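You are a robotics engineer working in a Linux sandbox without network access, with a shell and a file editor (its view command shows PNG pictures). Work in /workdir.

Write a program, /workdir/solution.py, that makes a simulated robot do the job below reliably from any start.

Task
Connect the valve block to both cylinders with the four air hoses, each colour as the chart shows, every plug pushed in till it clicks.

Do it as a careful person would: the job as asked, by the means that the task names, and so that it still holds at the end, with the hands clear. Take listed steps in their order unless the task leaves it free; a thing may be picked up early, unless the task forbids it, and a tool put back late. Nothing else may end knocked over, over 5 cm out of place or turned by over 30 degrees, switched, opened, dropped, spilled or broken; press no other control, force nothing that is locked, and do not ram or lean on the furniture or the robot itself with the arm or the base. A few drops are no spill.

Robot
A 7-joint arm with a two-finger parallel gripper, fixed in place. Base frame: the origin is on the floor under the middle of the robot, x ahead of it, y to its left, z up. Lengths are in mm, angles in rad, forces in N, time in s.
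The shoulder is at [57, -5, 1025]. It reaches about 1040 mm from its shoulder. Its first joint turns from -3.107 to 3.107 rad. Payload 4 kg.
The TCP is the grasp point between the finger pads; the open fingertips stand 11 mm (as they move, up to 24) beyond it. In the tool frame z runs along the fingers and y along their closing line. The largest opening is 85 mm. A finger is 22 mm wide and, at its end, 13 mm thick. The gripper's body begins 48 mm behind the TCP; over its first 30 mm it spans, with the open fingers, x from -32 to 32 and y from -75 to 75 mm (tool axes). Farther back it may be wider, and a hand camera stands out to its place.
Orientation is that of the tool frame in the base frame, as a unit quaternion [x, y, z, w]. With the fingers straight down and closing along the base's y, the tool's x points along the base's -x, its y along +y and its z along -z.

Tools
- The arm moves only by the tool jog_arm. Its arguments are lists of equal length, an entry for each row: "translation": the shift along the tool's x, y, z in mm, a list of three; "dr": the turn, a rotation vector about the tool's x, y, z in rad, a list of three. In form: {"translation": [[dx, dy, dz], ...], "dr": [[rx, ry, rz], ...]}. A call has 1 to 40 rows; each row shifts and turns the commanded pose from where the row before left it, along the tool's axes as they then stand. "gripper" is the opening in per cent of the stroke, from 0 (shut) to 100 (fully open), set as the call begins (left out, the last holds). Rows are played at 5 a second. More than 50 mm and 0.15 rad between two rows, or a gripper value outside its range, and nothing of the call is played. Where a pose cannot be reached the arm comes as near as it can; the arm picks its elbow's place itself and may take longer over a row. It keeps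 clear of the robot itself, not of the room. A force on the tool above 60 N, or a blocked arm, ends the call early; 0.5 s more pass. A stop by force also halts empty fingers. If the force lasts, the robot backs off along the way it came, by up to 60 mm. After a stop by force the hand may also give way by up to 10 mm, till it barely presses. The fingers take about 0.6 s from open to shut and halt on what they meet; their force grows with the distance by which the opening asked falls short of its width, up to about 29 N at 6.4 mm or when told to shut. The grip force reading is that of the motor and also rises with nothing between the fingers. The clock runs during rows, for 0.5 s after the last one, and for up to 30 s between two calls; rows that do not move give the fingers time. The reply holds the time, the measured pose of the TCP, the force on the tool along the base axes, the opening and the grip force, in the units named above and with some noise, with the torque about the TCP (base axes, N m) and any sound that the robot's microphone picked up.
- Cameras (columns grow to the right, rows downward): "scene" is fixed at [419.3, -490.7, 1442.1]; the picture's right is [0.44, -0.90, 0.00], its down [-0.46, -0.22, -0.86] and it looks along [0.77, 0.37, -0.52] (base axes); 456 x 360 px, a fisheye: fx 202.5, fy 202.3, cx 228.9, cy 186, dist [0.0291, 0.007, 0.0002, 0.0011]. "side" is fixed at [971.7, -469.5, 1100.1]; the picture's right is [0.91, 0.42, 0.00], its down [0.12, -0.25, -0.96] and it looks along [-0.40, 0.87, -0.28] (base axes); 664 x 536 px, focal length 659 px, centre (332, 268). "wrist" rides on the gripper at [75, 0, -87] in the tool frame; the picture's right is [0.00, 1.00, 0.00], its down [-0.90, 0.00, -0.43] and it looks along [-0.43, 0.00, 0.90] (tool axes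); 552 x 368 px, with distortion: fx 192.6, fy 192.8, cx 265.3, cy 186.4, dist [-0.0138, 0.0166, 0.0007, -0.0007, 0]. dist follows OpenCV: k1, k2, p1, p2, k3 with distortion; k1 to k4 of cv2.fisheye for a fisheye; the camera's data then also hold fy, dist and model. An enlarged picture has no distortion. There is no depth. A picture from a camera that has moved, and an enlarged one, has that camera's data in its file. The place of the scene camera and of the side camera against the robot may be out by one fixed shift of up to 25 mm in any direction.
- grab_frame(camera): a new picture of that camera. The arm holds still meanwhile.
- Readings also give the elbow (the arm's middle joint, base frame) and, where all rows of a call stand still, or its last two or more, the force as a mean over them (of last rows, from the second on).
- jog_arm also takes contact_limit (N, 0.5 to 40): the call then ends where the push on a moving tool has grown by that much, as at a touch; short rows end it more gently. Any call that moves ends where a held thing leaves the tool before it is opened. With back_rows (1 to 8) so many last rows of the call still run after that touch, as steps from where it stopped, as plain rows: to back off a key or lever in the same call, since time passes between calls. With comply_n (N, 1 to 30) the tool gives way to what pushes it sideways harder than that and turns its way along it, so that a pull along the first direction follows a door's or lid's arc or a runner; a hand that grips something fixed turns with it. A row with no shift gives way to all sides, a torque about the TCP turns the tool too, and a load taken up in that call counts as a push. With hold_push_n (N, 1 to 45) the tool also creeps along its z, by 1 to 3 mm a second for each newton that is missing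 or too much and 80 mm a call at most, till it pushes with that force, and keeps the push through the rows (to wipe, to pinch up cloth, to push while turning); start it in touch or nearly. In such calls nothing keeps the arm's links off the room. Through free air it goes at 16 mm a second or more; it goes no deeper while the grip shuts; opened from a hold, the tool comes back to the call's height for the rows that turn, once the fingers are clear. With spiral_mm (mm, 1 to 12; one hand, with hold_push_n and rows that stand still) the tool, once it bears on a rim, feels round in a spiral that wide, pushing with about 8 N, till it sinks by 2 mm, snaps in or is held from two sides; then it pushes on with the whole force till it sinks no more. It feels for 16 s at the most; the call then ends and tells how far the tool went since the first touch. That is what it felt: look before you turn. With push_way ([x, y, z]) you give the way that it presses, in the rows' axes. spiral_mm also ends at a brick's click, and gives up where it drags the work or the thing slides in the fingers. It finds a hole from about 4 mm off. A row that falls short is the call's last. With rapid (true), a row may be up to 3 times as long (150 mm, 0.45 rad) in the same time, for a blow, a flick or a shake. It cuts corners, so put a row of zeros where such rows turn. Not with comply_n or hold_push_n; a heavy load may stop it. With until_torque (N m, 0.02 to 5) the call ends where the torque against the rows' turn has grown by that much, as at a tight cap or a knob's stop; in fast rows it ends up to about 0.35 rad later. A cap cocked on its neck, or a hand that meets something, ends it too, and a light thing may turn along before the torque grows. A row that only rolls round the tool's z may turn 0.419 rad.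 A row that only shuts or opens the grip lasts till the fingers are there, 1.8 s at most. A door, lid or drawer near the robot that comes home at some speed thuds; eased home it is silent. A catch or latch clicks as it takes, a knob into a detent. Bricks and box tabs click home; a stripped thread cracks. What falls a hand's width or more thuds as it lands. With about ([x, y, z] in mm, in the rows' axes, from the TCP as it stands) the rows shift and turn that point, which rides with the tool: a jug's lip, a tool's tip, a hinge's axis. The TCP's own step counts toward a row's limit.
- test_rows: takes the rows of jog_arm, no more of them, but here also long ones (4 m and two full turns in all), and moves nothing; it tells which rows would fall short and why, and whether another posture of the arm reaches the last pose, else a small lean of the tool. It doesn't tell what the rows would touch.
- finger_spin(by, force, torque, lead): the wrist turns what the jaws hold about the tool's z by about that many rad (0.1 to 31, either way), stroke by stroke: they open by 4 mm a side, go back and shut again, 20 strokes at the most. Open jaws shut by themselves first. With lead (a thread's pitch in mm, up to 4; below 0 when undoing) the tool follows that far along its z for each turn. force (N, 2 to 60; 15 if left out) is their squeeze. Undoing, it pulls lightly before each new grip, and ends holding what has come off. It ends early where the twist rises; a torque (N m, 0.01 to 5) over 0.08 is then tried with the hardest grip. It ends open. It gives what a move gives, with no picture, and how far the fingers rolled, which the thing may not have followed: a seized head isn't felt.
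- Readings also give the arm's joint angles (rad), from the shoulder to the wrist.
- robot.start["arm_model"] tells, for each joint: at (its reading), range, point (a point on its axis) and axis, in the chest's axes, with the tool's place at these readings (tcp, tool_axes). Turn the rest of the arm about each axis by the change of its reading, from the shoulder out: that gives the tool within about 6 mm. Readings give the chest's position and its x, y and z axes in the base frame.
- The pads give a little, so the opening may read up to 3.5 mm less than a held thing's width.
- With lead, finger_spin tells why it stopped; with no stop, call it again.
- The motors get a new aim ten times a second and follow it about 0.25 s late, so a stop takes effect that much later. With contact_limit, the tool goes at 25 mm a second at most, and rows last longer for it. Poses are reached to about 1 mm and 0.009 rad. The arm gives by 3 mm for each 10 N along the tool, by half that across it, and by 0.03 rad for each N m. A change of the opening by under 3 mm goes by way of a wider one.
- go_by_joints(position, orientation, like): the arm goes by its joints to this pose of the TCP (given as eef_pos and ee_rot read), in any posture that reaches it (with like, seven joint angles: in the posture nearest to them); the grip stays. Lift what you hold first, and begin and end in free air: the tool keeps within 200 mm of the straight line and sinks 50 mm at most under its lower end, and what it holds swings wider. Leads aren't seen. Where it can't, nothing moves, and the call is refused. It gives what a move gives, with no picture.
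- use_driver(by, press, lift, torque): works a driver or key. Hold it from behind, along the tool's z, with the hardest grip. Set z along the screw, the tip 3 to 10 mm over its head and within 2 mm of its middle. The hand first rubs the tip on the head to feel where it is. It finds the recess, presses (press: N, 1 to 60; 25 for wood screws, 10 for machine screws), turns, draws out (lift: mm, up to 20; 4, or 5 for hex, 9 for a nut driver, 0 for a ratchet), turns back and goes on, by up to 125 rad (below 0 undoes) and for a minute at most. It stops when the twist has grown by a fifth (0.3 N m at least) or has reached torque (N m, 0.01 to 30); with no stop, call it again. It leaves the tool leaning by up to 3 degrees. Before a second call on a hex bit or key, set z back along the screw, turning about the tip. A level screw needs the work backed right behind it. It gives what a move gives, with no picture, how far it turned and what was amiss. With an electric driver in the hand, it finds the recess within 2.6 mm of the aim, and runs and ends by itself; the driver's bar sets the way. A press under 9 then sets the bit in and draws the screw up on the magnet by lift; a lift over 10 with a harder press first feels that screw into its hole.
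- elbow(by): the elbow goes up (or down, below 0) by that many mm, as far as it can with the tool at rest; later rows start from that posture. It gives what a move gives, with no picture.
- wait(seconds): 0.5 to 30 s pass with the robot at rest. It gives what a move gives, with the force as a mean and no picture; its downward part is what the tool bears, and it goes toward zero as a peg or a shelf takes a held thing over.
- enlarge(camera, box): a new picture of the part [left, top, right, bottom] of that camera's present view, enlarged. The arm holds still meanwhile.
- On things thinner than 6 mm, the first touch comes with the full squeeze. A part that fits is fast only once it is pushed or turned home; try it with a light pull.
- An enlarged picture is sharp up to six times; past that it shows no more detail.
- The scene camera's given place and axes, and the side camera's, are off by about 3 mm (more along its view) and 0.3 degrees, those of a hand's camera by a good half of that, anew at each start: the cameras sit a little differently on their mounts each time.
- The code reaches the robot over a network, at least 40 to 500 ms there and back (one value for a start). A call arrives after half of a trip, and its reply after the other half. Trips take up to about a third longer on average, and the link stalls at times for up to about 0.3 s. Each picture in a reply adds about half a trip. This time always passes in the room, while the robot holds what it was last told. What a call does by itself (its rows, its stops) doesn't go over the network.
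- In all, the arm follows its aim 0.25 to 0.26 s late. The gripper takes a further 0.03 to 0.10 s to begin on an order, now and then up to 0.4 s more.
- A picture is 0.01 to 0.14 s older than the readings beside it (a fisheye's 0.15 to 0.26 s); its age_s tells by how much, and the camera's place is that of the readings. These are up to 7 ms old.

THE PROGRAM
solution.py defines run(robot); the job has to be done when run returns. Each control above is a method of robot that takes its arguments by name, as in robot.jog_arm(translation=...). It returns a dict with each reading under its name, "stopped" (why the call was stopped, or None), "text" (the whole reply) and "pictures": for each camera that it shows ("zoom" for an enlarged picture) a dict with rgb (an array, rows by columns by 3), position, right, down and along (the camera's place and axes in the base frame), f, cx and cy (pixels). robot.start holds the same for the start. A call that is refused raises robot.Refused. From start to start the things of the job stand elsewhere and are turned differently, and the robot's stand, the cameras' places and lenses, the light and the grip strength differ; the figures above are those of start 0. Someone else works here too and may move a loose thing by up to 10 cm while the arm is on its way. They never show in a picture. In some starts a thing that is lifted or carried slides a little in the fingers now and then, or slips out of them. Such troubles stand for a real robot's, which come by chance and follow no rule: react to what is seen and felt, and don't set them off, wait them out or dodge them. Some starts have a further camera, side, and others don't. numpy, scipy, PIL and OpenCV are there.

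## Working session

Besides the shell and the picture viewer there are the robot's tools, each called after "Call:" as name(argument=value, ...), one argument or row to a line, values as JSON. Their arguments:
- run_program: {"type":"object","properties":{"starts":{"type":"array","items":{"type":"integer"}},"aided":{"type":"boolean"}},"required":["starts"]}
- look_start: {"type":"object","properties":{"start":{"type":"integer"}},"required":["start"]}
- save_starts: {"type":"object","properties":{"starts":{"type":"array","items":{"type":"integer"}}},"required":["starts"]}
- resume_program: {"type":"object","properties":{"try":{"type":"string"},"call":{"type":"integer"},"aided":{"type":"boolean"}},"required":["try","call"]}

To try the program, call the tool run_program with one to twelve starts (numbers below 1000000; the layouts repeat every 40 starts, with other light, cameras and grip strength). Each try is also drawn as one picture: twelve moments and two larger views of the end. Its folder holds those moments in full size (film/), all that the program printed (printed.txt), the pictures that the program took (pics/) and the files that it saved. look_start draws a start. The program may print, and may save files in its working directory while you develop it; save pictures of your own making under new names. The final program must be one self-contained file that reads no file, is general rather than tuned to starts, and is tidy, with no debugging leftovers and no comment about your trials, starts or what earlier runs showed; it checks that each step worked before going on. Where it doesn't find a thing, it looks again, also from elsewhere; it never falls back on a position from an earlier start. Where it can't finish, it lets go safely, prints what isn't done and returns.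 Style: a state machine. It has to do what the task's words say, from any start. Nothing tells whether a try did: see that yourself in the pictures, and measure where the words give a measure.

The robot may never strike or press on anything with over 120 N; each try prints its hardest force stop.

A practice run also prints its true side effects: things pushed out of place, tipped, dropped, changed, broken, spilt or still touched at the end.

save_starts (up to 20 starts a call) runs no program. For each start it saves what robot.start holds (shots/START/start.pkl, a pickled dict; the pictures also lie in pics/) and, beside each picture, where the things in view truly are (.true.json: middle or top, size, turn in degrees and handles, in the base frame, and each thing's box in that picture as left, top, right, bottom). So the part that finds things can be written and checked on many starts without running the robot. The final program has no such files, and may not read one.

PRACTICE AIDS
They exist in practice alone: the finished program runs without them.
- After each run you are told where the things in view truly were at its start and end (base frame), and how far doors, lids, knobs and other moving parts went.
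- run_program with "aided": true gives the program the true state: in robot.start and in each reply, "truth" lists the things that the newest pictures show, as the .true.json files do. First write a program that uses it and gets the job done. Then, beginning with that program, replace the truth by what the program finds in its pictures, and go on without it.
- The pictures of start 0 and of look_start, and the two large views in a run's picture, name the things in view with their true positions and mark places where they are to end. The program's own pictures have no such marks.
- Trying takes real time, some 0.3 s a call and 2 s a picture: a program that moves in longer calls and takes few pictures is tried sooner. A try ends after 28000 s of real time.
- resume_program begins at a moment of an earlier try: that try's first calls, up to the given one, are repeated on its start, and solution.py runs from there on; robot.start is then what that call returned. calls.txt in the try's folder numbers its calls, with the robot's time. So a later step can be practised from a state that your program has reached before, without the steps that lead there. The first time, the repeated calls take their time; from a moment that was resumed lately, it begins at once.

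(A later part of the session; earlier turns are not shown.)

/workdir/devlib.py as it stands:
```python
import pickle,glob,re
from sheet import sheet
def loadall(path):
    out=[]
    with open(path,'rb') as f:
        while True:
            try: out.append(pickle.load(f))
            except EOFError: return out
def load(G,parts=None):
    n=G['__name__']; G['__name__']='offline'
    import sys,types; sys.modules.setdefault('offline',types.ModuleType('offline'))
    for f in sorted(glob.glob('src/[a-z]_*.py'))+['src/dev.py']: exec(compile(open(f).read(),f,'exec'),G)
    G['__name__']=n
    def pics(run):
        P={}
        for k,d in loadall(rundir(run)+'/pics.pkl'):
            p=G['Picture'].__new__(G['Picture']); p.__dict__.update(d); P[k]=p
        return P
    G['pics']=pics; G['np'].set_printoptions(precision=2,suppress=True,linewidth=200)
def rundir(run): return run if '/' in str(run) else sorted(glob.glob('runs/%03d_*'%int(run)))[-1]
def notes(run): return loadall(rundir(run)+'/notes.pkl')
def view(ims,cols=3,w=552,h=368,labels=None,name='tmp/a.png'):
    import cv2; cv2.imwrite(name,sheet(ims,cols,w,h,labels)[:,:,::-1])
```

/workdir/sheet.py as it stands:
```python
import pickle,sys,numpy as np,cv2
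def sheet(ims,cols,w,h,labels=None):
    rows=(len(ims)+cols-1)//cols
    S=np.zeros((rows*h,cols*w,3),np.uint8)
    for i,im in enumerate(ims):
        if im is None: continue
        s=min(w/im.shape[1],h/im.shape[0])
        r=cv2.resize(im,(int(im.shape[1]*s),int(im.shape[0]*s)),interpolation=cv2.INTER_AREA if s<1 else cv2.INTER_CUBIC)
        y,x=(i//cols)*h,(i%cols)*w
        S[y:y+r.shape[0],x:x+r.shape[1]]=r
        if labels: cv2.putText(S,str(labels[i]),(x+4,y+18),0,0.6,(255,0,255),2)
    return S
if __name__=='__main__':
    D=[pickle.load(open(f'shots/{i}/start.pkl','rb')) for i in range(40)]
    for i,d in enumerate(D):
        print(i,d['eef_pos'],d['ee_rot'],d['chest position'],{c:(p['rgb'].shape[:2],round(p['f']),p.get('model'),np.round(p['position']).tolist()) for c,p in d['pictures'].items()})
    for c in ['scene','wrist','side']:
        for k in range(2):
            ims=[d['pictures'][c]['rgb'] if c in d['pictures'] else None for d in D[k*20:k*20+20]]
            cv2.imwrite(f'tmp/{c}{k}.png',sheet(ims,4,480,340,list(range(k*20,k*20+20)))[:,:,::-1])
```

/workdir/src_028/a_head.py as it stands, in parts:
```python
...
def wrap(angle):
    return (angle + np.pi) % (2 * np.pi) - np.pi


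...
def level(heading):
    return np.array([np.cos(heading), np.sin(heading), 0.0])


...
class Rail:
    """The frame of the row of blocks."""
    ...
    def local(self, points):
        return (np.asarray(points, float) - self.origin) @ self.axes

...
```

Call:
run_program(
  starts=[40,41,43,45,46,48,49,50,51,52,53,70],
)

```text
start 40: the program ran to its end; ended at 609 s after 284 calls; force stops 0; side effects: none; picture: runs/029_start40/film.png
truly, at the start (base frame, mm): red air hose middle [706.0, 123.0, 743.0]; red plug middle [609.0, 32.0, 747.0], turned -31.0 degrees; red plug middle [652.0, 6.0, 747.0], turned -31.0 degrees; blue air hose middle [234.0, 604.0, 743.0]; blue plug middle [106.0, 580.0, 747.0], turned -68.0 degrees; blue plug middle [125.0, 533.0, 747.0], turned -68.0 degrees; yellow air hose middle [384.0, 630.0, 743.0]; yellow plug middle [273.0, 564.0, 747.0], turned -50.0 degrees; yellow plug middle [305.0, 525.0, 747.0], turned -47.0 degrees; green air hose middle [924.0, 118.0, 743.0]; green plug middle [799.0, 82.0, 747.0], turned -63.0 degrees; green plug middle [821.0, 38.0, 747.0], turned -63.0 degrees
truly, at the end (base frame, mm): red air hose middle [361.0, 367.0, 760.0]; red plug middle [489.0, 416.0, 780.0], turned 135.0 degrees; red plug middle [423.0, 482.0, 780.0], turned 135.0 degrees; blue air hose middle [525.0, 221.0, 764.0]; blue plug middle [692.0, 214.0, 780.0], turned 135.0 degrees; blue plug middle [521.0, 384.0, 780.0], turned 135.0 degrees; yellow air hose middle [390.0, 358.0, 758.0]; yellow plug middle [554.0, 351.0, 780.0], turned 135.0 degrees; yellow plug middle [383.0, 522.0, 780.0], turned 135.0 degrees; green air hose middle [529.0, 200.0, 757.0]; green plug middle [652.0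, 253.0, 780.0], turned 135.0 degrees; green plug middle [586.0, 319.0, 780.0], turned 135.0 degrees; hose chart middle [822.0, 510.0, 873.0], turned -33.0 degrees
All four hoses are connected as the chart shows.
[2, 2, 3, 2]

start 41: the program ran to its end; ended at 583 s after 255 calls; force stops 0; side effects: none; picture: runs/029_start41/film.png
truly, at the start (base frame, mm): red air hose middle [753.0, 286.0, 743.0]; red plug middle [631.0, 241.0, 747.0], turned -59.0 degrees; red plug middle [657.0, 198.0, 747.0], turned -59.0 degrees; blue air hose middle [212.0, 732.0, 743.0]; blue plug middle [82.0, 731.0, 747.0], turned -79.0 degrees; blue plug middle [92.0, 682.0, 747.0], turned -79.0 degrees; yellow air hose middle [264.0, 615.0, 800.0]; yellow plug middle [197.0, 540.0, 747.0], turned -31.0 degrees; yellow plug middle [240.0, 514.0, 747.0], turned -32.0 degrees; green air hose middle [746.0, 175.0, 743.0]; green plug middle [635.0, 106.0, 747.0], turned -48.0 degrees; green plug middle [668.0, 70.0, 747.0], turned -48.0 degrees
truly, at the end (base frame, mm): red air hose middle [223.0, 434.0, 761.0]; red plug middle [347.0, 487.0, 780.0], turned 135.0 degrees; red plug middle [281.0, 553.0, 780.0], turned 135.0 degrees; blue air hose middle [384.0, 291.0, 764.0]; blue plug middle [550.0, 284.0, 780.0], turned 135.0 degrees; blue plug middle [379.0, 455.0, 780.0], turned 135.0 degrees; yellow air hose middle [245.0, 432.0, 759.0]; yellow plug middle [412.0, 422.0, 780.0], turned 134.0 degrees; yellow plug middle [242.0, 592.0, 780.0], turned 137.0 degrees; green air hose middle [388.0, 269.0, 759.0]; green plug middle [510.0, 324.0, 780.0], turned 135.0 degrees; green plug middle [444.0, 390.0, 780.0], turned 135.0 degrees; hose chart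 middle [604.0, 610.0, 873.0], turned -26.0 degrees
All four hoses are connected as the chart shows.
[2, 2, 2, 2]

start 43: the program ran to its end; ended at 653 s after 302 calls; force stops 0; side effects: none; picture: runs/029_start43/film.png
truly, at the start (base frame, mm): red air hose middle [486.0, 335.0, 743.0]; red plug middle [448.0, 210.0, 747.0], turned -6.0 degrees; red plug middle [498.0, 205.0, 747.0], turned -6.0 degrees; blue air hose middle [91.0, 783.0, 743.0]; blue plug middle [-13.0, 705.0, 747.0], turned -43.0 degrees; blue plug middle [23.0, 671.0, 747.0], turned -43.0 degrees; yellow air hose middle [254.0, 672.0, 743.0]; yellow plug middle [249.0, 601.0, 747.0], turned -55.0 degrees; yellow plug middle [278.0, 560.0, 747.0], turned -55.0 degrees; green air hose middle [797.0, 174.0, 743.0]; green plug middle [687.0, 105.0, 747.0], turned -47.0 degrees; green plug middle [721.0, 69.0, 747.0], turned -47.0 degrees
truly, at the end (base frame, mm): red air hose middle [259.0, 468.0, 761.0]; red plug middle [382.0, 523.0, 780.0], turned 135.0 degrees; red plug middle [316.0, 588.0, 780.0], turned 135.0 degrees; blue air hose middle [418.0, 327.0, 764.0]; blue plug middle [585.0, 320.0, 780.0], turned 134.0 degrees; blue plug middle [415.0, 490.0, 780.0], turned 135.0 degrees; yellow air hose middle [305.0, 457.0, 761.0]; yellow plug middle [447.0, 458.0, 780.0], turned 134.0 degrees; yellow plug middle [277.0, 628.0, 780.0], turned 135.0 degrees; green air hose middle [423.0, 305.0, 759.0]; green plug middle [546.0, 359.0, 780.0], turned 135.0 degrees; green plug middle [480.0, 425.0, 780.0], turned 135.0 degrees
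All four hoses are connected as the chart shows.
[3, 2, 2, 2]

start 45: the program ran to its end; ended at 575 s after 262 calls; force stops 0; side effects: none; picture: runs/029_start45/film.png
truly, at the start (base frame, mm): red air hose middle [570.0, 177.0, 743.0]; red plug middle [445.0, 132.0, 747.0], turned -35.0 degrees; red plug middle [486.0, 103.0, 747.0], turned -35.0 degrees; blue air hose middle [72.0, 717.0, 743.0]; blue plug middle [-32.0, 638.0, 747.0], turned -42.0 degrees; blue plug middle [5.0, 605.0, 747.0], turned -42.0 degrees; yellow air hose middle [183.0, 633.0, 743.0]; yellow plug middle [75.0, 560.0, 747.0], turned -45.0 degrees; yellow plug middle [111.0, 525.0, 747.0], turned -45.0 degrees; green air hose middle [718.0, 112.0, 743.0]; green plug middle [603.0, 50.0, 747.0], turned -51.0 degrees; green plug middle [634.0, 11.0, 747.0], turned -51.0 degrees
truly, at the end (base frame, mm): red air hose middle [208.0, 389.0, 761.0]; red plug middle [347.0, 417.0, 780.0], turned 135.0 degrees; red plug middle [281.0, 482.0, 780.0], turned 135.0 degrees; blue air hose middle [383.0, 221.0, 763.0]; blue plug middle [550.0, 214.0, 780.0], turned 135.0 degrees; blue plug middle [379.0, 384.0, 780.0], turned 135.0 degrees; yellow air hose middle [248.0, 359.0, 758.0]; yellow plug middle [412.0, 352.0, 780.0], turned 134.0 degrees; yellow plug middle [241.0, 522.0, 780.0], turned 135.0 degrees; green air hose middle [388.0, 199.0, 757.0]; green plug middle [510.0, 253.0, 780.0], turned 135.0 degrees; green plug middle [445.0, 319.0, 780.0], turned 135.0 degrees; hose chart middle [671.0, 515.0, 873.0], turned -55.0 degrees
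All four hoses are connected as the chart shows.
[2, 2, 2, 2]

start 46: the program ran to its end; ended at 606 s after 267 calls; force stops 0; side effects: none; picture: runs/029_start46/film.png
truly, at the start (base frame, mm): red air hose middle [681.0, 70.0, 743.0]; red plug middle [550.0, 65.0, 747.0], turned -76.0 degrees; red plug middle [562.0, 16.0, 747.0], turned -76.0 degrees; blue air hose middle [199.0, 759.0, 743.0]; blue plug middle [72.0, 729.0, 747.0], turned -66.0 degrees; blue plug middle [93.0, 683.0, 747.0], turned -66.0 degrees; yellow air hose middle [257.0, 623.0, 743.0]; yellow plug middle [203.0, 522.0, 747.0], turned -39.0 degrees; yellow plug middle [241.0, 491.0, 747.0], turned -39.0 degrees; green air hose middle [800.0, 161.0, 744.0]; green plug middle [674.0, 125.0, 747.0], turned -63.0 degrees; green plug middle [700.0, 77.0, 748.0], turned -62.0 degrees
truly, at the end (base frame, mm): red air hose middle [264.0, 393.0, 759.0]; red plug middle [382.0, 452.0, 780.0], turned 135.0 degrees; red plug middle [317.0, 518.0, 780.0], turned 135.0 degrees; blue air hose middle [419.0, 256.0, 763.0]; blue plug middle [585.0, 249.0, 780.0], turned 135.0 degrees; blue plug middle [415.0, 419.0, 780.0], turned 135.0 degrees; yellow air hose middle [296.0, 389.0, 760.0]; yellow plug middle [447.0, 387.0, 780.0], turned 135.0 degrees; yellow plug middle [277.0, 557.0, 780.0], turned 135.0 degrees; green air hose middle [423.0, 234.0, 757.0]; green plug middle [546.0, 289.0, 780.0], turned 135.0 degrees; green plug middle [479.0, 353.0, 780.0], turned 135.0 degrees; hose chart middle [617.0, 554.0, 873.0], turned -50.0 degrees
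All four hoses are connected as the chart shows.
[2, 2, 2, 2]

start 48: the program ran to its end; ended at 533 s after 259 calls; force stops 0; side effects: none; picture: runs/029_start48/film.png
truly, at the start (base frame, mm): red air hose middle [488.0, -314.0, 743.0]; red plug middle [359.0, -295.0, 747.0], turned -87.0 degrees; red plug middle [362.0, -345.0, 747.0], turned -87.0 degrees; blue air hose middle [554.0, 486.0, 743.0]; blue plug middle [425.0, 474.0, 747.0], turned -73.0 degrees; blue plug middle [439.0, 426.0, 747.0], turned -73.0 degrees; yellow air hose middle [457.0, 296.0, 743.0]; yellow plug middle [329.0, 272.0, 747.0], turned -68.0 degrees; yellow plug middle [348.0, 225.0, 747.0], turned -68.0 degrees; green air hose middle [510.0, -460.0, 743.0]; green plug middle [383.0, -435.0, 747.0], turned -90.0 degrees; green plug middle [382.0, -485.0, 747.0], turned -90.0 degrees
truly, at the end (base frame, mm): red air hose middle [365.0, 98.0, 760.0]; red plug middle [490.0, 49.0, 780.0], turned 90.0 degrees; red plug middle [490.0, 142.0, 780.0], turned 90.0 degrees; blue air hose middle [377.0, -115.0, 765.0]; blue plug middle [490.0, -238.0, 780.0], turned 90.0 degrees; blue plug middle [490.0, 3.0, 780.0], turned 90.0 degrees; yellow air hose middle [378.0, 78.0, 759.0]; yellow plug middle [490.0, -43.0, 780.0], turned 90.0 degrees; yellow plug middle [489.0, 198.0, 780.0], turned 90.0 degrees; green air hose middle [372.0, -130.0, 758.0]; green plug middle [490.0, -89.0, 780.0], turned 90.0 degrees; green plug middle [490.0, -182.0, 779.0], turned 90.0 degrees; hose chart middle [772.0, -18.0, 873.0], turned -93.0 degrees
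All four hoses are connected as the chart shows.
[2, 2, 2, 2]

start 49: the program ran to its end; ended at 823 s after 336 calls; force stops 0; side effects: none; picture: runs/029_start49/film.png
truly, at the start (base frame, mm): red air hose middle [415.0, -318.0, 743.0]; red plug middle [296.0, -288.0, 747.0], turned -53.0 degrees; red plug middle [326.0, -327.0, 747.0], turned -53.0 degrees; blue air hose middle [574.0, 414.0, 743.0]; blue plug middle [444.0, 412.0, 747.0], turned -78.0 degrees; blue plug middle [454.0, 363.0, 747.0], turned -78.0 degrees; yellow air hose middle [471.0, 211.0, 743.0]; yellow plug middle [393.0, 160.0, 747.0], turned -90.0 degrees; yellow plug middle [393.0, 111.0, 747.0], turned -90.0 degrees; green air hose middle [407.0, -483.0, 743.0]; green plug middle [278.0, -465.0, 747.0], turned -87.0 degrees; green plug middle [280.0, -515.0, 747.0], turned -87.0 degrees; hose chart middle [711.0, -52.0, 873.0], turned -76.0 degrees
truly, at the end (base frame, mm): red air hose middle [417.0, 128.0, 769.0]; red plug middle [560.0, 216.0, 750.0], turned -115.0 degrees; red plug middle [440.0, -1.0, 780.0], turned 90.0 degrees; blue air hose middle [327.0, -166.0, 764.0]; blue plug middle [440.0, -288.0, 780.0], turned 90.0 degrees; blue plug middle [440.0, -47.0, 780.0], turned 90.0 degrees; yellow air hose middle [338.0, 9.0, 760.0]; yellow plug middle [440.0, -93.0, 780.0], turned 90.0 degrees; yellow plug middle [440.0, 148.0, 780.0], turned 90.0 degrees; green air hose middle [315.0, -184.0, 758.0]; green plug middle [440.0, -232.0, 780.0], turned 90.0 degrees; green plug middle [440.0, -139.0, 780.0], turned 90.0 degrees; hose chart middle [711.0, -52.0, 873.0], turned -76.0 degrees
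Not done: red hose to GRIPPER SHUT
[3, 12, 2, 2]

start 50: the program ran to its end; ended at 568 s after 261 calls; force stops 0; side effects: none; picture: runs/029_start50/film.png
truly, at the start (base frame, mm): red air hose middle [621.0, 154.0, 743.0]; red plug middle [506.0, 111.0, 747.0], turned -15.0 degrees; red plug middle [555.0, 98.0, 747.0], turned -15.0 degrees; blue air hose middle [171.0, 747.0, 743.0]; blue plug middle [89.0, 646.0, 747.0], turned -28.0 degrees; blue plug middle [134.0, 622.0, 748.0], turned -28.0 degrees; yellow air hose middle [113.0, 579.0, 743.0]; yellow plug middle [54.0, 464.0, 747.0], turned -16.0 degrees; yellow plug middle [102.0, 450.0, 747.0], turned -16.0 degrees; green air hose middle [824.0, 124.0, 743.0]; green plug middle [740.0, 24.0, 747.0], turned -29.0 degrees; green plug middle [784.0, 0.0, 747.0], turned -29.0 degrees
truly, at the end (base frame, mm): red air hose middle [240.0, 377.0, 762.0]; red plug middle [382.0, 381.0, 780.0], turned 135.0 degrees; red plug middle [317.0, 447.0, 780.0], turned 136.0 degrees; blue air hose middle [418.0, 185.0, 765.0]; blue plug middle [585.0, 178.0, 780.0], turned 135.0 degrees; blue plug middle [415.0, 349.0, 780.0], turned 135.0 degrees; yellow air hose middle [283.0, 323.0, 759.0]; yellow plug middle [447.0, 316.0, 780.0], turned 135.0 degrees; yellow plug middle [277.0, 486.0, 780.0], turned 135.0 degrees; green air hose middle [423.0, 164.0, 759.0]; green plug middle [546.0, 218.0, 780.0], turned 135.0 degrees; green plug middle [480.0, 284.0, 780.0], turned 135.0 degrees
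All four hoses are connected as the chart shows.
[2, 2, 2, 2]

start 51: the program ran to its end; ended at 730 s after 306 calls; force stops 0; side effects: none; picture: runs/029_start51/film.png
truly, at the start (base frame, mm): red air hose middle [474.0, -241.0, 743.0]; red plug middle [347.0, -200.0, 747.0], turned -83.0 degrees; red plug middle [352.0, -249.0, 747.0], turned -83.0 degrees; blue air hose middle [467.0, 520.0, 743.0]; blue plug middle [345.0, 474.0, 747.0], turned -59.0 degrees; blue plug middle [370.0, 432.0, 747.0], turned -59.0 degrees; yellow air hose middle [608.0, 313.0, 745.0]; yellow plug middle [483.0, 342.0, 747.0], turned -96.0 degrees; yellow plug middle [477.0, 293.0, 748.0], turned -96.0 degrees; green air hose middle [461.0, -386.0, 743.0]; green plug middle [331.0, -374.0, 747.0], turned -84.0 degrees; green plug middle [336.0, -424.0, 747.0], turned -84.0 degrees
truly, at the end (base frame, mm): red air hose middle [369.0, 169.0, 760.0]; red plug middle [490.0, 99.0, 780.0], turned 90.0 degrees; red plug middle [490.0, 192.0, 780.0], turned 90.0 degrees; blue air hose middle [377.0, -65.0, 764.0]; blue plug middle [490.0, -188.0, 780.0], turned 90.0 degrees; blue plug middle [490.0, 53.0, 780.0], turned 90.0 degrees; yellow air hose middle [401.0, 127.0, 761.0]; yellow plug middle [490.0, 248.0, 780.0], turned 90.0 degrees; yellow plug middle [490.0, 7.0, 780.0], turned 89.0 degrees; green air hose middle [365.0, -85.0, 758.0]; green plug middle [490.0, -132.0, 780.0], turned 90.0 degrees; green plug middle [489.0, -39.0, 780.0], turned 90.0 degrees
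All four hoses are connected as the chart shows.
[3, 2, 2, 3]

start 52: the program ran to its end; ended at 554 s after 252 calls; force stops 0; side effects: none; picture: runs/029_start52/film.png
truly, at the start (base frame, mm): red air hose middle [587.0, 251.0, 743.0]; red plug middle [453.0, 260.0, 747.0], turned -68.0 degrees; red plug middle [471.0, 214.0, 747.0], turned -68.0 degrees; blue air hose middle [107.0, 763.0, 743.0]; blue plug middle [4.0, 683.0, 747.0], turned -42.0 degrees; blue plug middle [41.0, 650.0, 747.0], turned -42.0 degrees; yellow air hose middle [220.0, 622.0, 743.0]; yellow plug middle [176.0, 553.0, 747.0], turned -71.0 degrees; yellow plug middle [191.0, 506.0, 747.0], turned -71.0 degrees; green air hose middle [700.0, 115.0, 743.0]; green plug middle [592.0, 42.0, 747.0], turned -45.0 degrees; green plug middle [627.0, 7.0, 747.0], turned -45.0 degrees
truly, at the end (base frame, mm): red air hose middle [213.0, 448.0, 761.0]; red plug middle [346.0, 487.0, 780.0], turned 135.0 degrees; red plug middle [281.0, 553.0, 780.0], turned 135.0 degrees; blue air hose middle [383.0, 292.0, 765.0]; blue plug middle [550.0, 284.0, 780.0], turned 135.0 degrees; blue plug middle [380.0, 455.0, 780.0], turned 135.0 degrees; yellow air hose middle [265.0, 423.0, 761.0]; yellow plug middle [412.0, 422.0, 780.0], turned 134.0 degrees; yellow plug middle [242.0, 593.0, 780.0], turned 135.0 degrees; green air hose middle [388.0, 270.0, 759.0]; green plug middle [510.0, 324.0, 780.0], turned 135.0 degrees; green plug middle [444.0, 390.0, 780.0], turned 135.0 degrees; hose chart middle [534.0, 645.0, 873.0], turned -46.0 degrees
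All four hoses are connected as the chart shows.
[2, 2, 2, 2]

start 53: the program ran to its end; ended at 583 s after 253 calls; force stops 0; side effects: none; picture: runs/029_start53/film.png
truly, at the start (base frame, mm): red air hose middle [513.0, 289.0, 743.0]; red plug middle [394.0, 250.0, 747.0], turned -23.0 degrees; red plug middle [440.0, 230.0, 747.0], turned -23.0 degrees; blue air hose middle [179.0, 781.0, 743.0]; blue plug middle [51.0, 756.0, 747.0], turned -68.0 degrees; blue plug middle [70.0, 710.0, 747.0], turned -68.0 degrees; yellow air hose middle [226.0, 574.0, 774.0]; yellow plug middle [115.0, 526.0, 747.0], turned -49.0 degrees; yellow plug middle [148.0, 488.0, 748.0], turned -49.0 degrees; green air hose middle [766.0, 236.0, 743.0]; green plug middle [638.0, 213.0, 747.0], turned -69.0 degrees; green plug middle [656.0, 167.0, 747.0], turned -69.0 degrees
truly, at the end (base frame, mm): red air hose middle [171.0, 509.0, 761.0]; red plug middle [312.0, 523.0, 780.0], turned 135.0 degrees; red plug middle [246.0, 588.0, 780.0], turned 135.0 degrees; blue air hose middle [349.0, 326.0, 763.0]; blue plug middle [515.0, 320.0, 780.0], turned 135.0 degrees; blue plug middle [344.0, 490.0, 780.0], turned 135.0 degrees; yellow air hose middle [212.0, 466.0, 756.0]; yellow plug middle [377.0, 458.0, 780.0], turned 135.0 degrees; yellow plug middle [206.0, 628.0, 780.0], turned 136.0 degrees; green air hose middle [353.0, 305.0, 758.0]; green plug middle [475.0, 359.0, 780.0], turned 135.0 degrees; green plug middle [409.0, 425.0, 780.0], turned 135.0 degrees
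All four hoses are connected as the chart shows.
[2, 2, 2, 2]

start 70: the program ran to its end; ended at 653 s after 311 calls; force stops 0; side effects: none; picture: runs/029_start70/film.png
truly, at the start (base frame, mm): red air hose middle [615.0, 305.0, 743.0]; red plug middle [509.0, 320.0, 747.0], turned -25.0 degrees; red plug middle [555.0, 299.0, 747.0], turned -25.0 degrees; blue air hose middle [144.0, 725.0, 743.0]; blue plug middle [18.0, 693.0, 747.0], turned -66.0 degrees; blue plug middle [36.0, 656.0, 747.0], turned -67.0 degrees; yellow air hose middle [205.0, 625.0, 743.0]; yellow plug middle [127.0, 524.0, 747.0], turned -27.0 degrees; yellow plug middle [169.0, 497.0, 747.0], turned -25.0 degrees; green air hose middle [755.0, 195.0, 743.0]; green plug middle [640.0, 132.0, 747.0], turned -50.0 degrees; green plug middle [672.0, 94.0, 747.0], turned -50.0 degrees; hose chart middle [683.0, 587.0, 873.0], turned -55.0 degrees
truly, at the end (base frame, mm): red air hose middle [314.0, 548.0, 768.0]; red plug middle [382.0, 523.0, 780.0], turned -45.0 degrees; red plug middle [317.0, 588.0, 780.0], turned 135.0 degrees; blue air hose middle [418.0, 326.0, 762.0]; blue plug middle [585.0, 319.0, 779.0], turned 135.0 degrees; blue plug middle [415.0, 490.0, 780.0], turned 135.0 degrees; yellow air hose middle [284.0, 465.0, 759.0]; yellow plug middle [447.0, 457.0, 780.0], turned 135.0 degrees; yellow plug middle [277.0, 628.0, 780.0], turned 135.0 degrees; green air hose middle [424.0, 305.0, 758.0]; green plug middle [546.0, 359.0, 780.0], turned 135.0 degrees; green plug middle [480.0, 425.0, 780.0], turned 135.0 degrees; hose chart middle [683.0, 587.0, 873.0], turned -55.0 degrees
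All four hoses are connected as the chart shows.
[2, 4, 2, 2]
```

```bash
cd /workdir && python3 ls.py 029_start49 | cut -c1-220 | head -70; echo; python3 ls.py 029_start70 | cut -c1-220 | head -40
```

```text
# 029_start49 t 823 19 tries
   t40 y4 [-49.3 230.9 8.3] h-180 s-1 m0.10 g29/15 c0.70 !SHIFT P([-89.6 230.9 24.5] 0 l0.00) !stop
   t284 r1 [-135.5 190.7 6.4] h22 s0 m0.10 g29/15 c0.04 l0.08 C !PUT_DOWN held [7.9 -1.2 11.1] [-99.7 1.7 8.0] 0.49
   t333 r1 [103.7 288.6 8.6] h-25 s13 m0.15
   t352 r1 [103.8 288.8 8.3] h-25 s14 m0.14
   t372 r1 [103.8 288.5 8.4] h-25 s13 m0.14
   t392 r1 [103.7 288.7 8.8] h-25 s13 m0.15
   t411 r1 [103.7 288.4 8.8] h-25 s13 m0.14
   t430 r1 [103.7 288.6 9.3] h-25 s13 m0.14
   t448 r1 [103.7 288.7 9.2] h-25 s13 m0.15
   t466 r1 [103.9 288.6 8.5] h-25 s13 m0.15
   t485 r1 [103.6 288.9 9.0] h-25 s12 m0.14
   t505 r1 [103.6 288.5 9.1] h-25 s13 m0.15

# 029_start70 t 653 10 tries
   t168 r1 [-40.2 -209.7 6.0] h-160 s0 m0.10 g29/15 c0.70 !SHIFT P([-98.7 -228.3 24.7] -340 l0.00)
   t281 r2 [-80.5 -30.1 17.2] h164 s-32 m0.14 g24/15 c2.70 !SHIFT P([-101.1 -53.0 25.8] -196 l0.00) !stop
   t430 g6 [-67.8 -278.3 7.2] h-42 s0 m0.10 g29/15 c0.00 l0.10 C !MISS 1.21 [0.1 -0.0 0.3] held [0.6 0.2 16.8] [-99.5 -0.2 10.4] 0.23 ok13.2
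```

View /workdir/runs/029_start49/film.png

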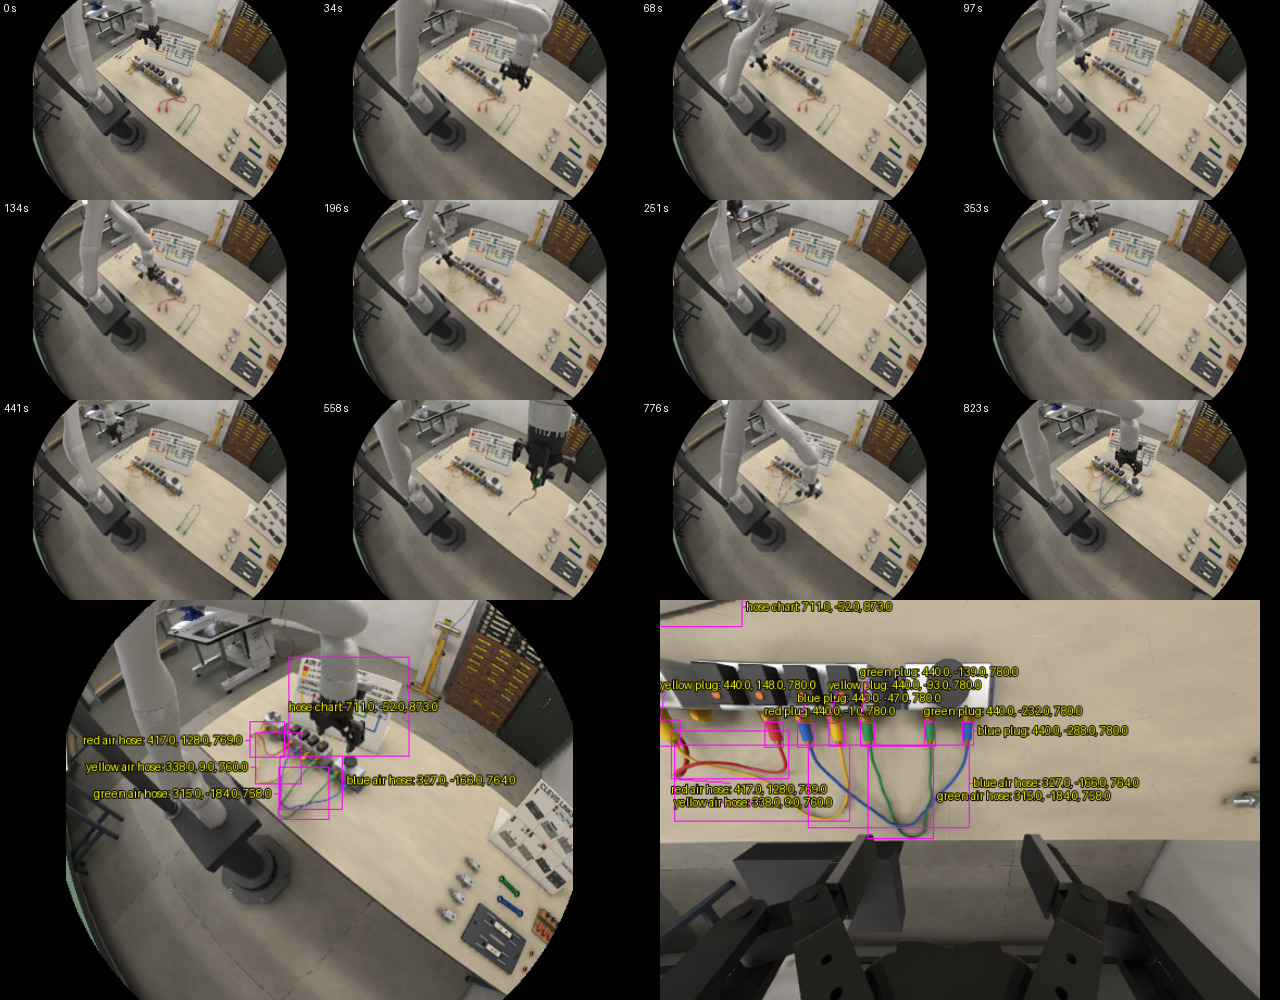

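```bash
cd /workdir && awk '/== EXAMINE red 1/{c++} c>=1' runs/029_start49/log.txt | head -64 | cut -c1-210; python3 pv.py -h 2>&1 | head -3; cat pv.py
```

```text
== EXAMINE red 1
  304 move P([-128.1 195.3 105.0] 22 l0.00)  err[-0.8 -0.6 0.1] F[0.1 0.4 -0.9] gap 84.8 q3 -0.5 q7 2.78 
pic 030_plug
fit red([-135.7 191.8 7.5] h22 s0 m0.01) red([-135.5 190.7 6.4] h22 s0 m0.10)
grasp P([-137.2 190.1 25.2] 22 l0.08) 29.00 15.00 True 0.04
== GRASP red 1
  307 move P([-137.2 190.1 105.0] 22 l0.08) {'gripper': np.float64(34.11764705882353)} err[-0.3 0.3 0.2] F[-0.3 -0.3 -0.1] gap 29.2 q3 -0.4 q7 2.72 
  308 move P([-137.2 190.1 75.2] 22 l0.08)  err[-0.8 -0.5 0.8] F[0.5 0.1 -0.7] gap 29.2 q3 -0.3 q7 2.61 
  309 move P([-137.2 190.1 47.2] 22 l0.08)  err[-0.5 -1.6 0.7] F[0.6 -0.0 -0.8] gap 29.2 q3 -0.2 q7 2.51 
  310 move P([-136.7 191.6 46.4] 22 l0.08)  err[-0.2 -1.1 0.7] F[-0.3 -0.3 0.2] gap 29.2 q3 -0.2 q7 2.50 
  312 move P([-136.7 191.6 31.4] 22 l0.08) {'contact_limit': 4} err[-0.6 0.4 0.9] F[0.2 0.6 0.3] gap 29.2 q3 -0.1 q7 2.47 
  314 move P([-136.7 191.6 24.4] 22 l0.08) {'contact_limit': 3} err[0.4 -0.2 1.0] F[-0.2 -0.1 -0.6] gap 29.2 q3 -0.0 q7 2.47 
  315 move P([-136.7 191.6 24.4] 22 l0.08) {'gripper': 0.0} err[0.8 0.3 1.3] F[0.1 0.1 0.6] gap 14.9 q3 -0.0 q7 2.47 
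== CARRY red 1
  322 move P([-73.0 162.0 100.0] 0 l0.00) {'contact_limit': 7} err[0.3 0.3 0.8] F[-0.2 -0.2 -0.6] gap 14.9 q3 -0.4 q7 2.60 
== AIM red 1
  324 move P([-57.5 162.0 58.7] 0 l0.08)  err[-0.6 0.8 2.8] F[-0.3 -0.0 -0.4] gap 14.9 q3 -0.2 q7 2.47 
pic 031_held
held [7.9 -1.2 11.1] [-99.7 1.7 8.0] 0.49
== PUT_DOWN red 1
  328 move P([-97.5 242.0 45.0] 0 l0.08)  err[0.5 1.0 2.1] F[0.3 -0.2 -0.1] gap 14.9 q3 -0.2 q7 2.14 
  330 move P([-97.5 242.0 25.0] 0 l0.08) {'contact_limit': 3} err[0.4 -0.0 2.0] F[0.4 0.2 -0.1] gap 14.9 q3 -0.1 q7 2.10 
== LET_GO red 1
  332 move P([-97.5 242.0 25.0] 0 l0.08) {'gripper': 30.470588235294116} err[0.7 0.1 2.2] F[-0.2 -0.1 0.1] gap 25.6 q3 -0.1 q7 2.10 
  333 move P([-97.5 242.0 70.0] 0 l0.08)  err[0.5 0.1 2.5] F[0.6 -0.7 -0.1] gap 25.6 q3 -0.2 q7 2.22 
== CHOOSE red 1
  334 move P([-97.5 242.0 200.0] 0 l0.08)  err[2.1 0.2 2.6] F[0.4 -0.3 0.9] gap 25.6 q3 -0.4 q7 2.44 
  336 move P([-40.0 242.0 280.0] -11 l0.00)  err[0.3 0.4 2.3] F[-0.9 -0.1 0.5] gap 25.6 q3 -0.4 q7 2.41 
  345 jump P([-40.0 242.0 280.0] -180 l0.00)  err[-0.1 -0.0 -0.2] F[-0.5 0.5 0.3] gap 25.6 q3 -0.0 q7 -0.45 
  347 move P([-40.0 242.0 280.0] -180 l0.00) {'gripper': 100} err[-0.1 -0.0 -0.2] F[0.0 -0.1 0.0] gap 85.2 q3 -0.0 q7 -0.45 
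pic 032_over
seen (red([101.9 289.0 7.5] h-23 s0 m0.04) green([-163.7 -444.3 7.5] h180 s0 m0.13) green([-167.1 -393.6 7.5] h-173 s0 m0.14) blue([11.8 434.5 7.5] h-165 s0 m0.07) blue([3.3 484.6 7.5] h-165 s0 m0.07))
== EXAMINE red 1
  352 move P([111.1 285.2 280.0] -23 l0.00)  err[0.4 -0.4 -0.1] F[0.0 -0.0 0.5] gap 85.2 q3 -0.5 q7 2.13 
pic 033_plug
fit red([104.1 288.4 7.5] h-23 s0 m0.01) red([103.7 288.6 8.6] h-25 s13 m0.15)
== CHOOSE red 1
  356 move P([-40.0 288.4 280.0] -14 l0.00)  err[-0.9 -0.6 -0.3] F[0.4 0.5 -0.1] gap 85.2 q3 -0.7 q7 2.13 
  364 jump P([-40.0 288.4 280.0] -180 l0.00)  err[-0.2 0.6 -0.3] F[0.6 -0.0 -0.4] gap 85.2 q3 -0.0 q7 -0.56 
  366 move P([-40.0 288.4 280.0] -180 l0.00) {'gripper': 100} err[-0.1 0.6 -0.1] F[0.1 -0.2 -0.1] gap 85.2 q3 -0.0 q7 -0.56 
pic 034_over
seen (red([103.2 291.1 7.5] h-23 s0 m0.06) green([-163.7 -444.3 7.5] h180 s0 m0.13) green([-167.1 -393.6 7.5] h-173 s0 m0.14) blue([1.9 484.5 7.5] h-165 s0 m0.05) blue([11.8 434.7 7.5] h-165 s0 m0.08))
== EXAMINE red 1
  372 move P([112.4 287.3 280.0] -23 l0.00)  err[0.7 -0.1 -1.4] F[-0.0 -0.0 -0.1] gap 85.2 q3 -0.6 q7 2.12 
pic 035_plug
fit red([104.2 288.5 7.5] h-23 s0 m0.01) red([103.8 288.8 8.3] h-25 s14 m0.14)
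== CHOOSE red 1
  375 move P([-40.0 288.5 280.0] -14 l0.00)  err[-0.2 -1.6 -0.2] F[-0.3 -0.1 -0.1] gap 85.2 q3 -0.7 q7 2.12 
  384 jump P([-40.0 288.5 280.0] -180 l0.00)  err[-0.1 0.5 0.1] F[0.7 0.3 0.3] gap 85.2 q3 -0.1 q7 -0.57 
  386 move P([-40.0 288.5 280.0] -180 l0.00) {'gripper': 100} err[-0.1 0.4 0.1] F[-0.2 -0.3 0.1] gap 85.2 q3 -0.1 q7 -0.57 
pic 036_over
seen (red([103.1 289.4 7.5] h-23 s0 m0.06) green([-163.7 -444.3 7.5] h180 s0 m0.13) green([-167.1 -393.6 7.5] h-173 s0 m0.14) blue([11.5 435.3 7.5] h-165 s0 m0.06) blue([1.6 485.2 7.5] h-165 s0 m0.07))
== EXAMINE red 1
  392 move P([112.4 285.5 280.0] -23 l0.00)  err[1.0 0.1 -0.2] F[0.2 -0.1 0.2] gap 85.2 q3 -0.5 q7 2.13 
pic 037_plug
fit red([104.2 288.5 7.5] h-23 s0 m0.02) red([103.8 288.5 8.4] h-25 s13 m0.14)
== CHOOSE red 1
  394 move P([-40.0 288.5 280.0] -14 l0.00)  err[-1.7 -0.3 0.2] F[-0.9 1.0 0.0] gap 85.2 q3 -0.7 q7 2.13 
  403 jump P([-40.0 288.5 280.0] -180 l0.00)  err[-0.0 0.3 -0.3] F[0.4 -0.0 -0.6] gap 85.2 q3 -0.0 q7 -0.56 
  404 move P([-40.0 288.5 280.0] -180 l0.00) {'gripper': 100} err[-0.0 0.3 -0.2] F[-0.0 -0.1 0.1] gap 85.2 q3 -0.0 q7 -0.56 
pic 038_over
seen (red([101.9 291.3 7.5] h-23 s0 m0.11) green([-163.7 -444.3 7.5] h180 s0 m0.13) green([-167.1 -393.6 7.5] h-173 s0 m0.14) blue([11.3 435.3 7.5] h-165 s0 m0.07) blue([1.5 485.3 7.5] h-165 s0 m0.08))
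== EXAMINE red 1
  411 move P([111.1 287.5 280.0] -23 l0.00)  err[0.0 0.5 -0.8] F[0.0 0.1 0.3] gap 85.2 q3 -0.5 q7 2.13 
Traceback (most recent call last):
  File "/workdir/pv.py", line 8, in <module>
    w=int(sys.argv[3]); view(ims,int(sys.argv[2]),w,w*2//3,L); print(len(ims))
import sys
from devlib import *; load(globals())
# pv.py regex cols w run...
ims=[];L=[]
for r in sys.argv[4:]:
    for k,p in pics('runs/'+r).items():
        if re.search(sys.argv[1],k): ims.append(p.rgb); L.append(r.split('start')[1]+' '+k)
w=int(sys.argv[3]); view(ims,int(sys.argv[2]),w,w*2//3,L); print(len(ims))
```

```bash
cd /workdir && python3 pv.py '^0(29|30|31|32|33)_' 3 620 029_start49
```

```text
5
```

View /workdir/tmp/a.png

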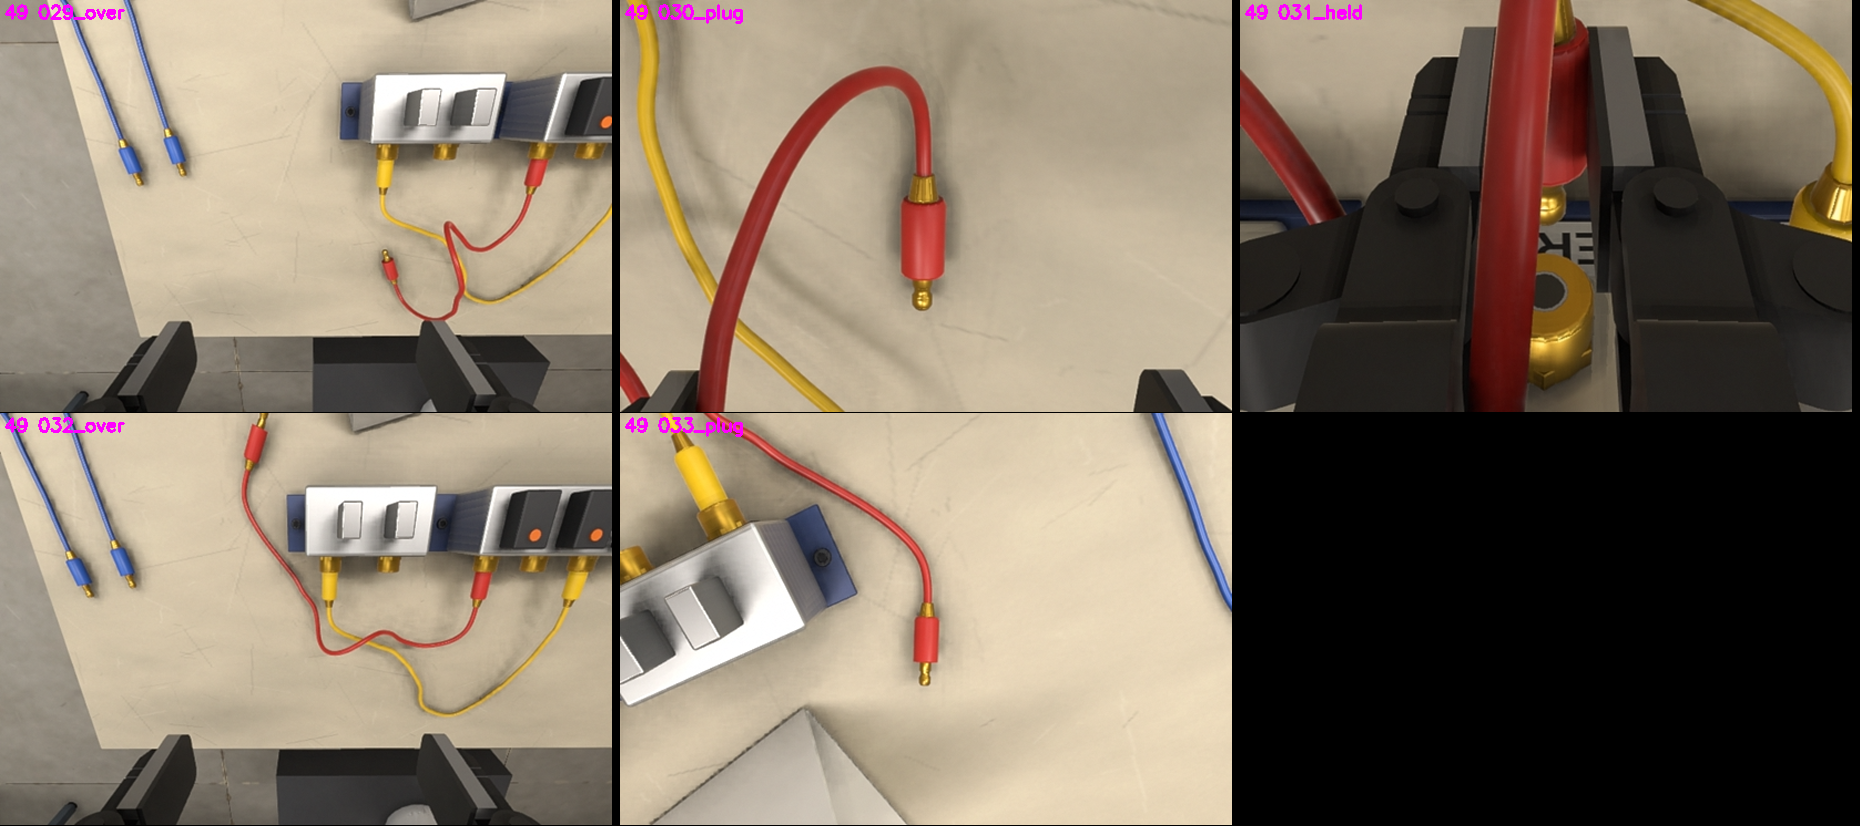

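```bash
cd /workdir && python3 - <<'EOF'
import json,glob,numpy as np
s=json.load(open(sorted(glob.glob('shots/9/pics/*.true.json'))[0]))
print(type(s), [ (t.get('name'),{k:v for k,v in t.items() if k not in('name','box')}) for t in (s if isinstance(s,list) else s.get('things',s)) if 'chart' in str(t) or 'valve' in str(t)][:3])
EOF
cat devlib.py | head -60; cat chk_rail.py
```

```text
<class 'dict'> [('hose chart', {'centre': [711.0, -52.0, 873.0], 'size': [420.0, 193.0, 265.0], 'yaw': -76.0, 'tilt': 0, 'foot_top_z': [740.0, 1005.0]})]
import pickle,glob,re
from sheet import sheet
def loadall(path):
    out=[]
    with open(path,'rb') as f:
        while True:
            try: out.append(pickle.load(f))
            except EOFError: return out
def load(G,parts=None):
    n=G['__name__']; G['__name__']='offline'
    import sys,types; sys.modules.setdefault('offline',types.ModuleType('offline'))
    for f in sorted(glob.glob('src/[a-z]_*.py'))+['src/dev.py']: exec(compile(open(f).read(),f,'exec'),G)
    G['__name__']=n
    def pics(run):
        P={}
        for k,d in loadall(rundir(run)+'/pics.pkl'):
            p=G['Picture'].__new__(G['Picture']); p.__dict__.update(d); P[k]=p
        return P
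    G['pics']=pics; G['np'].set_printoptions(precision=2,suppress=True,linewidth=200)
def rundir(run): return run if '/' in str(run) else sorted(glob.glob('runs/%03d_*'%int(run)))[-1]
def notes(run): return loadall(rundir(run)+'/notes.pkl')
def view(ims,cols=3,w=552,h=368,labels=None,name='tmp/a.png'):
    import cv2; cv2.imwrite(name,sheet(ims,cols,w,h,labels)[:,:,::-1])
import devlib,glob,sys
devlib.load(globals())
C=[]
def trace(*a):
    if a[0]=='bore': C.append(a[1:])
rng=np.random.default_rng(0)
for r in sorted(glob.glob('runs/01[345]*')+glob.glob('runs/02[34]*')):
    P=pics(r); N=dict(n for n in devlib.notes(r) if n[0]=='rail'); o,h,c,table=N['rail']
    rail=Rail(o+rng.normal(0,2.5,3),h+rng.normal(0,.006))
    S=[(p,find_bores(p,table,rail)) for k,p in P.items() if 'ports' in k]
    ra,co,m=fit_rail(rail,S)
    H=[(k,find_bores(p,table,ra,4.0)) for k,p in P.items() if 'held' in k]
    print(r[5:],[len(b) for _,b in S],ra.origin-o,co[:3],co[3:]*1000,round(m,2),'held views w/o bores',sum(not b for _,b in H),len(H))
C=np.array(C); print(np.percentile(C[:,1],[0,1,5,50,100]),np.percentile(C[:,2],[0,1,5,50,100]))
```

```bash
cd /workdir && cat > chart_box.py <<'EOF'
import devlib,glob,json,re
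devlib.load(globals())
rails={}
for r in sorted(glob.glob('runs/02[3-9]_start*')):
    try: N=dict(n for n in devlib.notes(r) if n[0]=='rail')
    except Exception: continue
    if 'rail' in N: rails[int(r.split('start')[1])%40]=Rail(*N['rail'][:2])
out=[]
for s,rail in sorted(rails.items()):
    for f in glob.glob('shots/%d/pics/*.true.json'%s):
        d=json.load(open(f)); T=[t for t in d.get('things',[]) if 'chart' in t.get('name','')]
        if T:
            t=T[0]; c=np.array(t['centre']); y=np.radians(t['yaw']); 
            pts=rail.local([c+a*210*level(y)+b*96.5*level(y+np.pi/2) for a in(-1,1) for b in(-1,1)])
            out.append([s,*rail.local(c)[:2],np.degrees(wrap(y-rail.heading)),pts[:,0].min(),pts[:,1].min(),pts[:,1].max()]); break
out=np.array(out); print(out.round()); print(out.min(0),out.max(0))
EOF
python3 chart_box.py
```

```text
[[   8.  273.    3.  -93.  165. -212.  218.]
 [   9.  262.   18.  -76.  117. -209.  245.]
 [  15.  209.   12.  -97.   88. -208.  232.]
 [  19.  191.  -37.  -92.   86. -250.  177.]
 [  35.  243.  -11.  -82.  118. -232.  211.]]
[   8.    190.95  -36.65  -96.82   86.4  -250.22  176.93] [  35.    272.54   18.24  -76.07  164.83 -207.69  245.3 ]
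```

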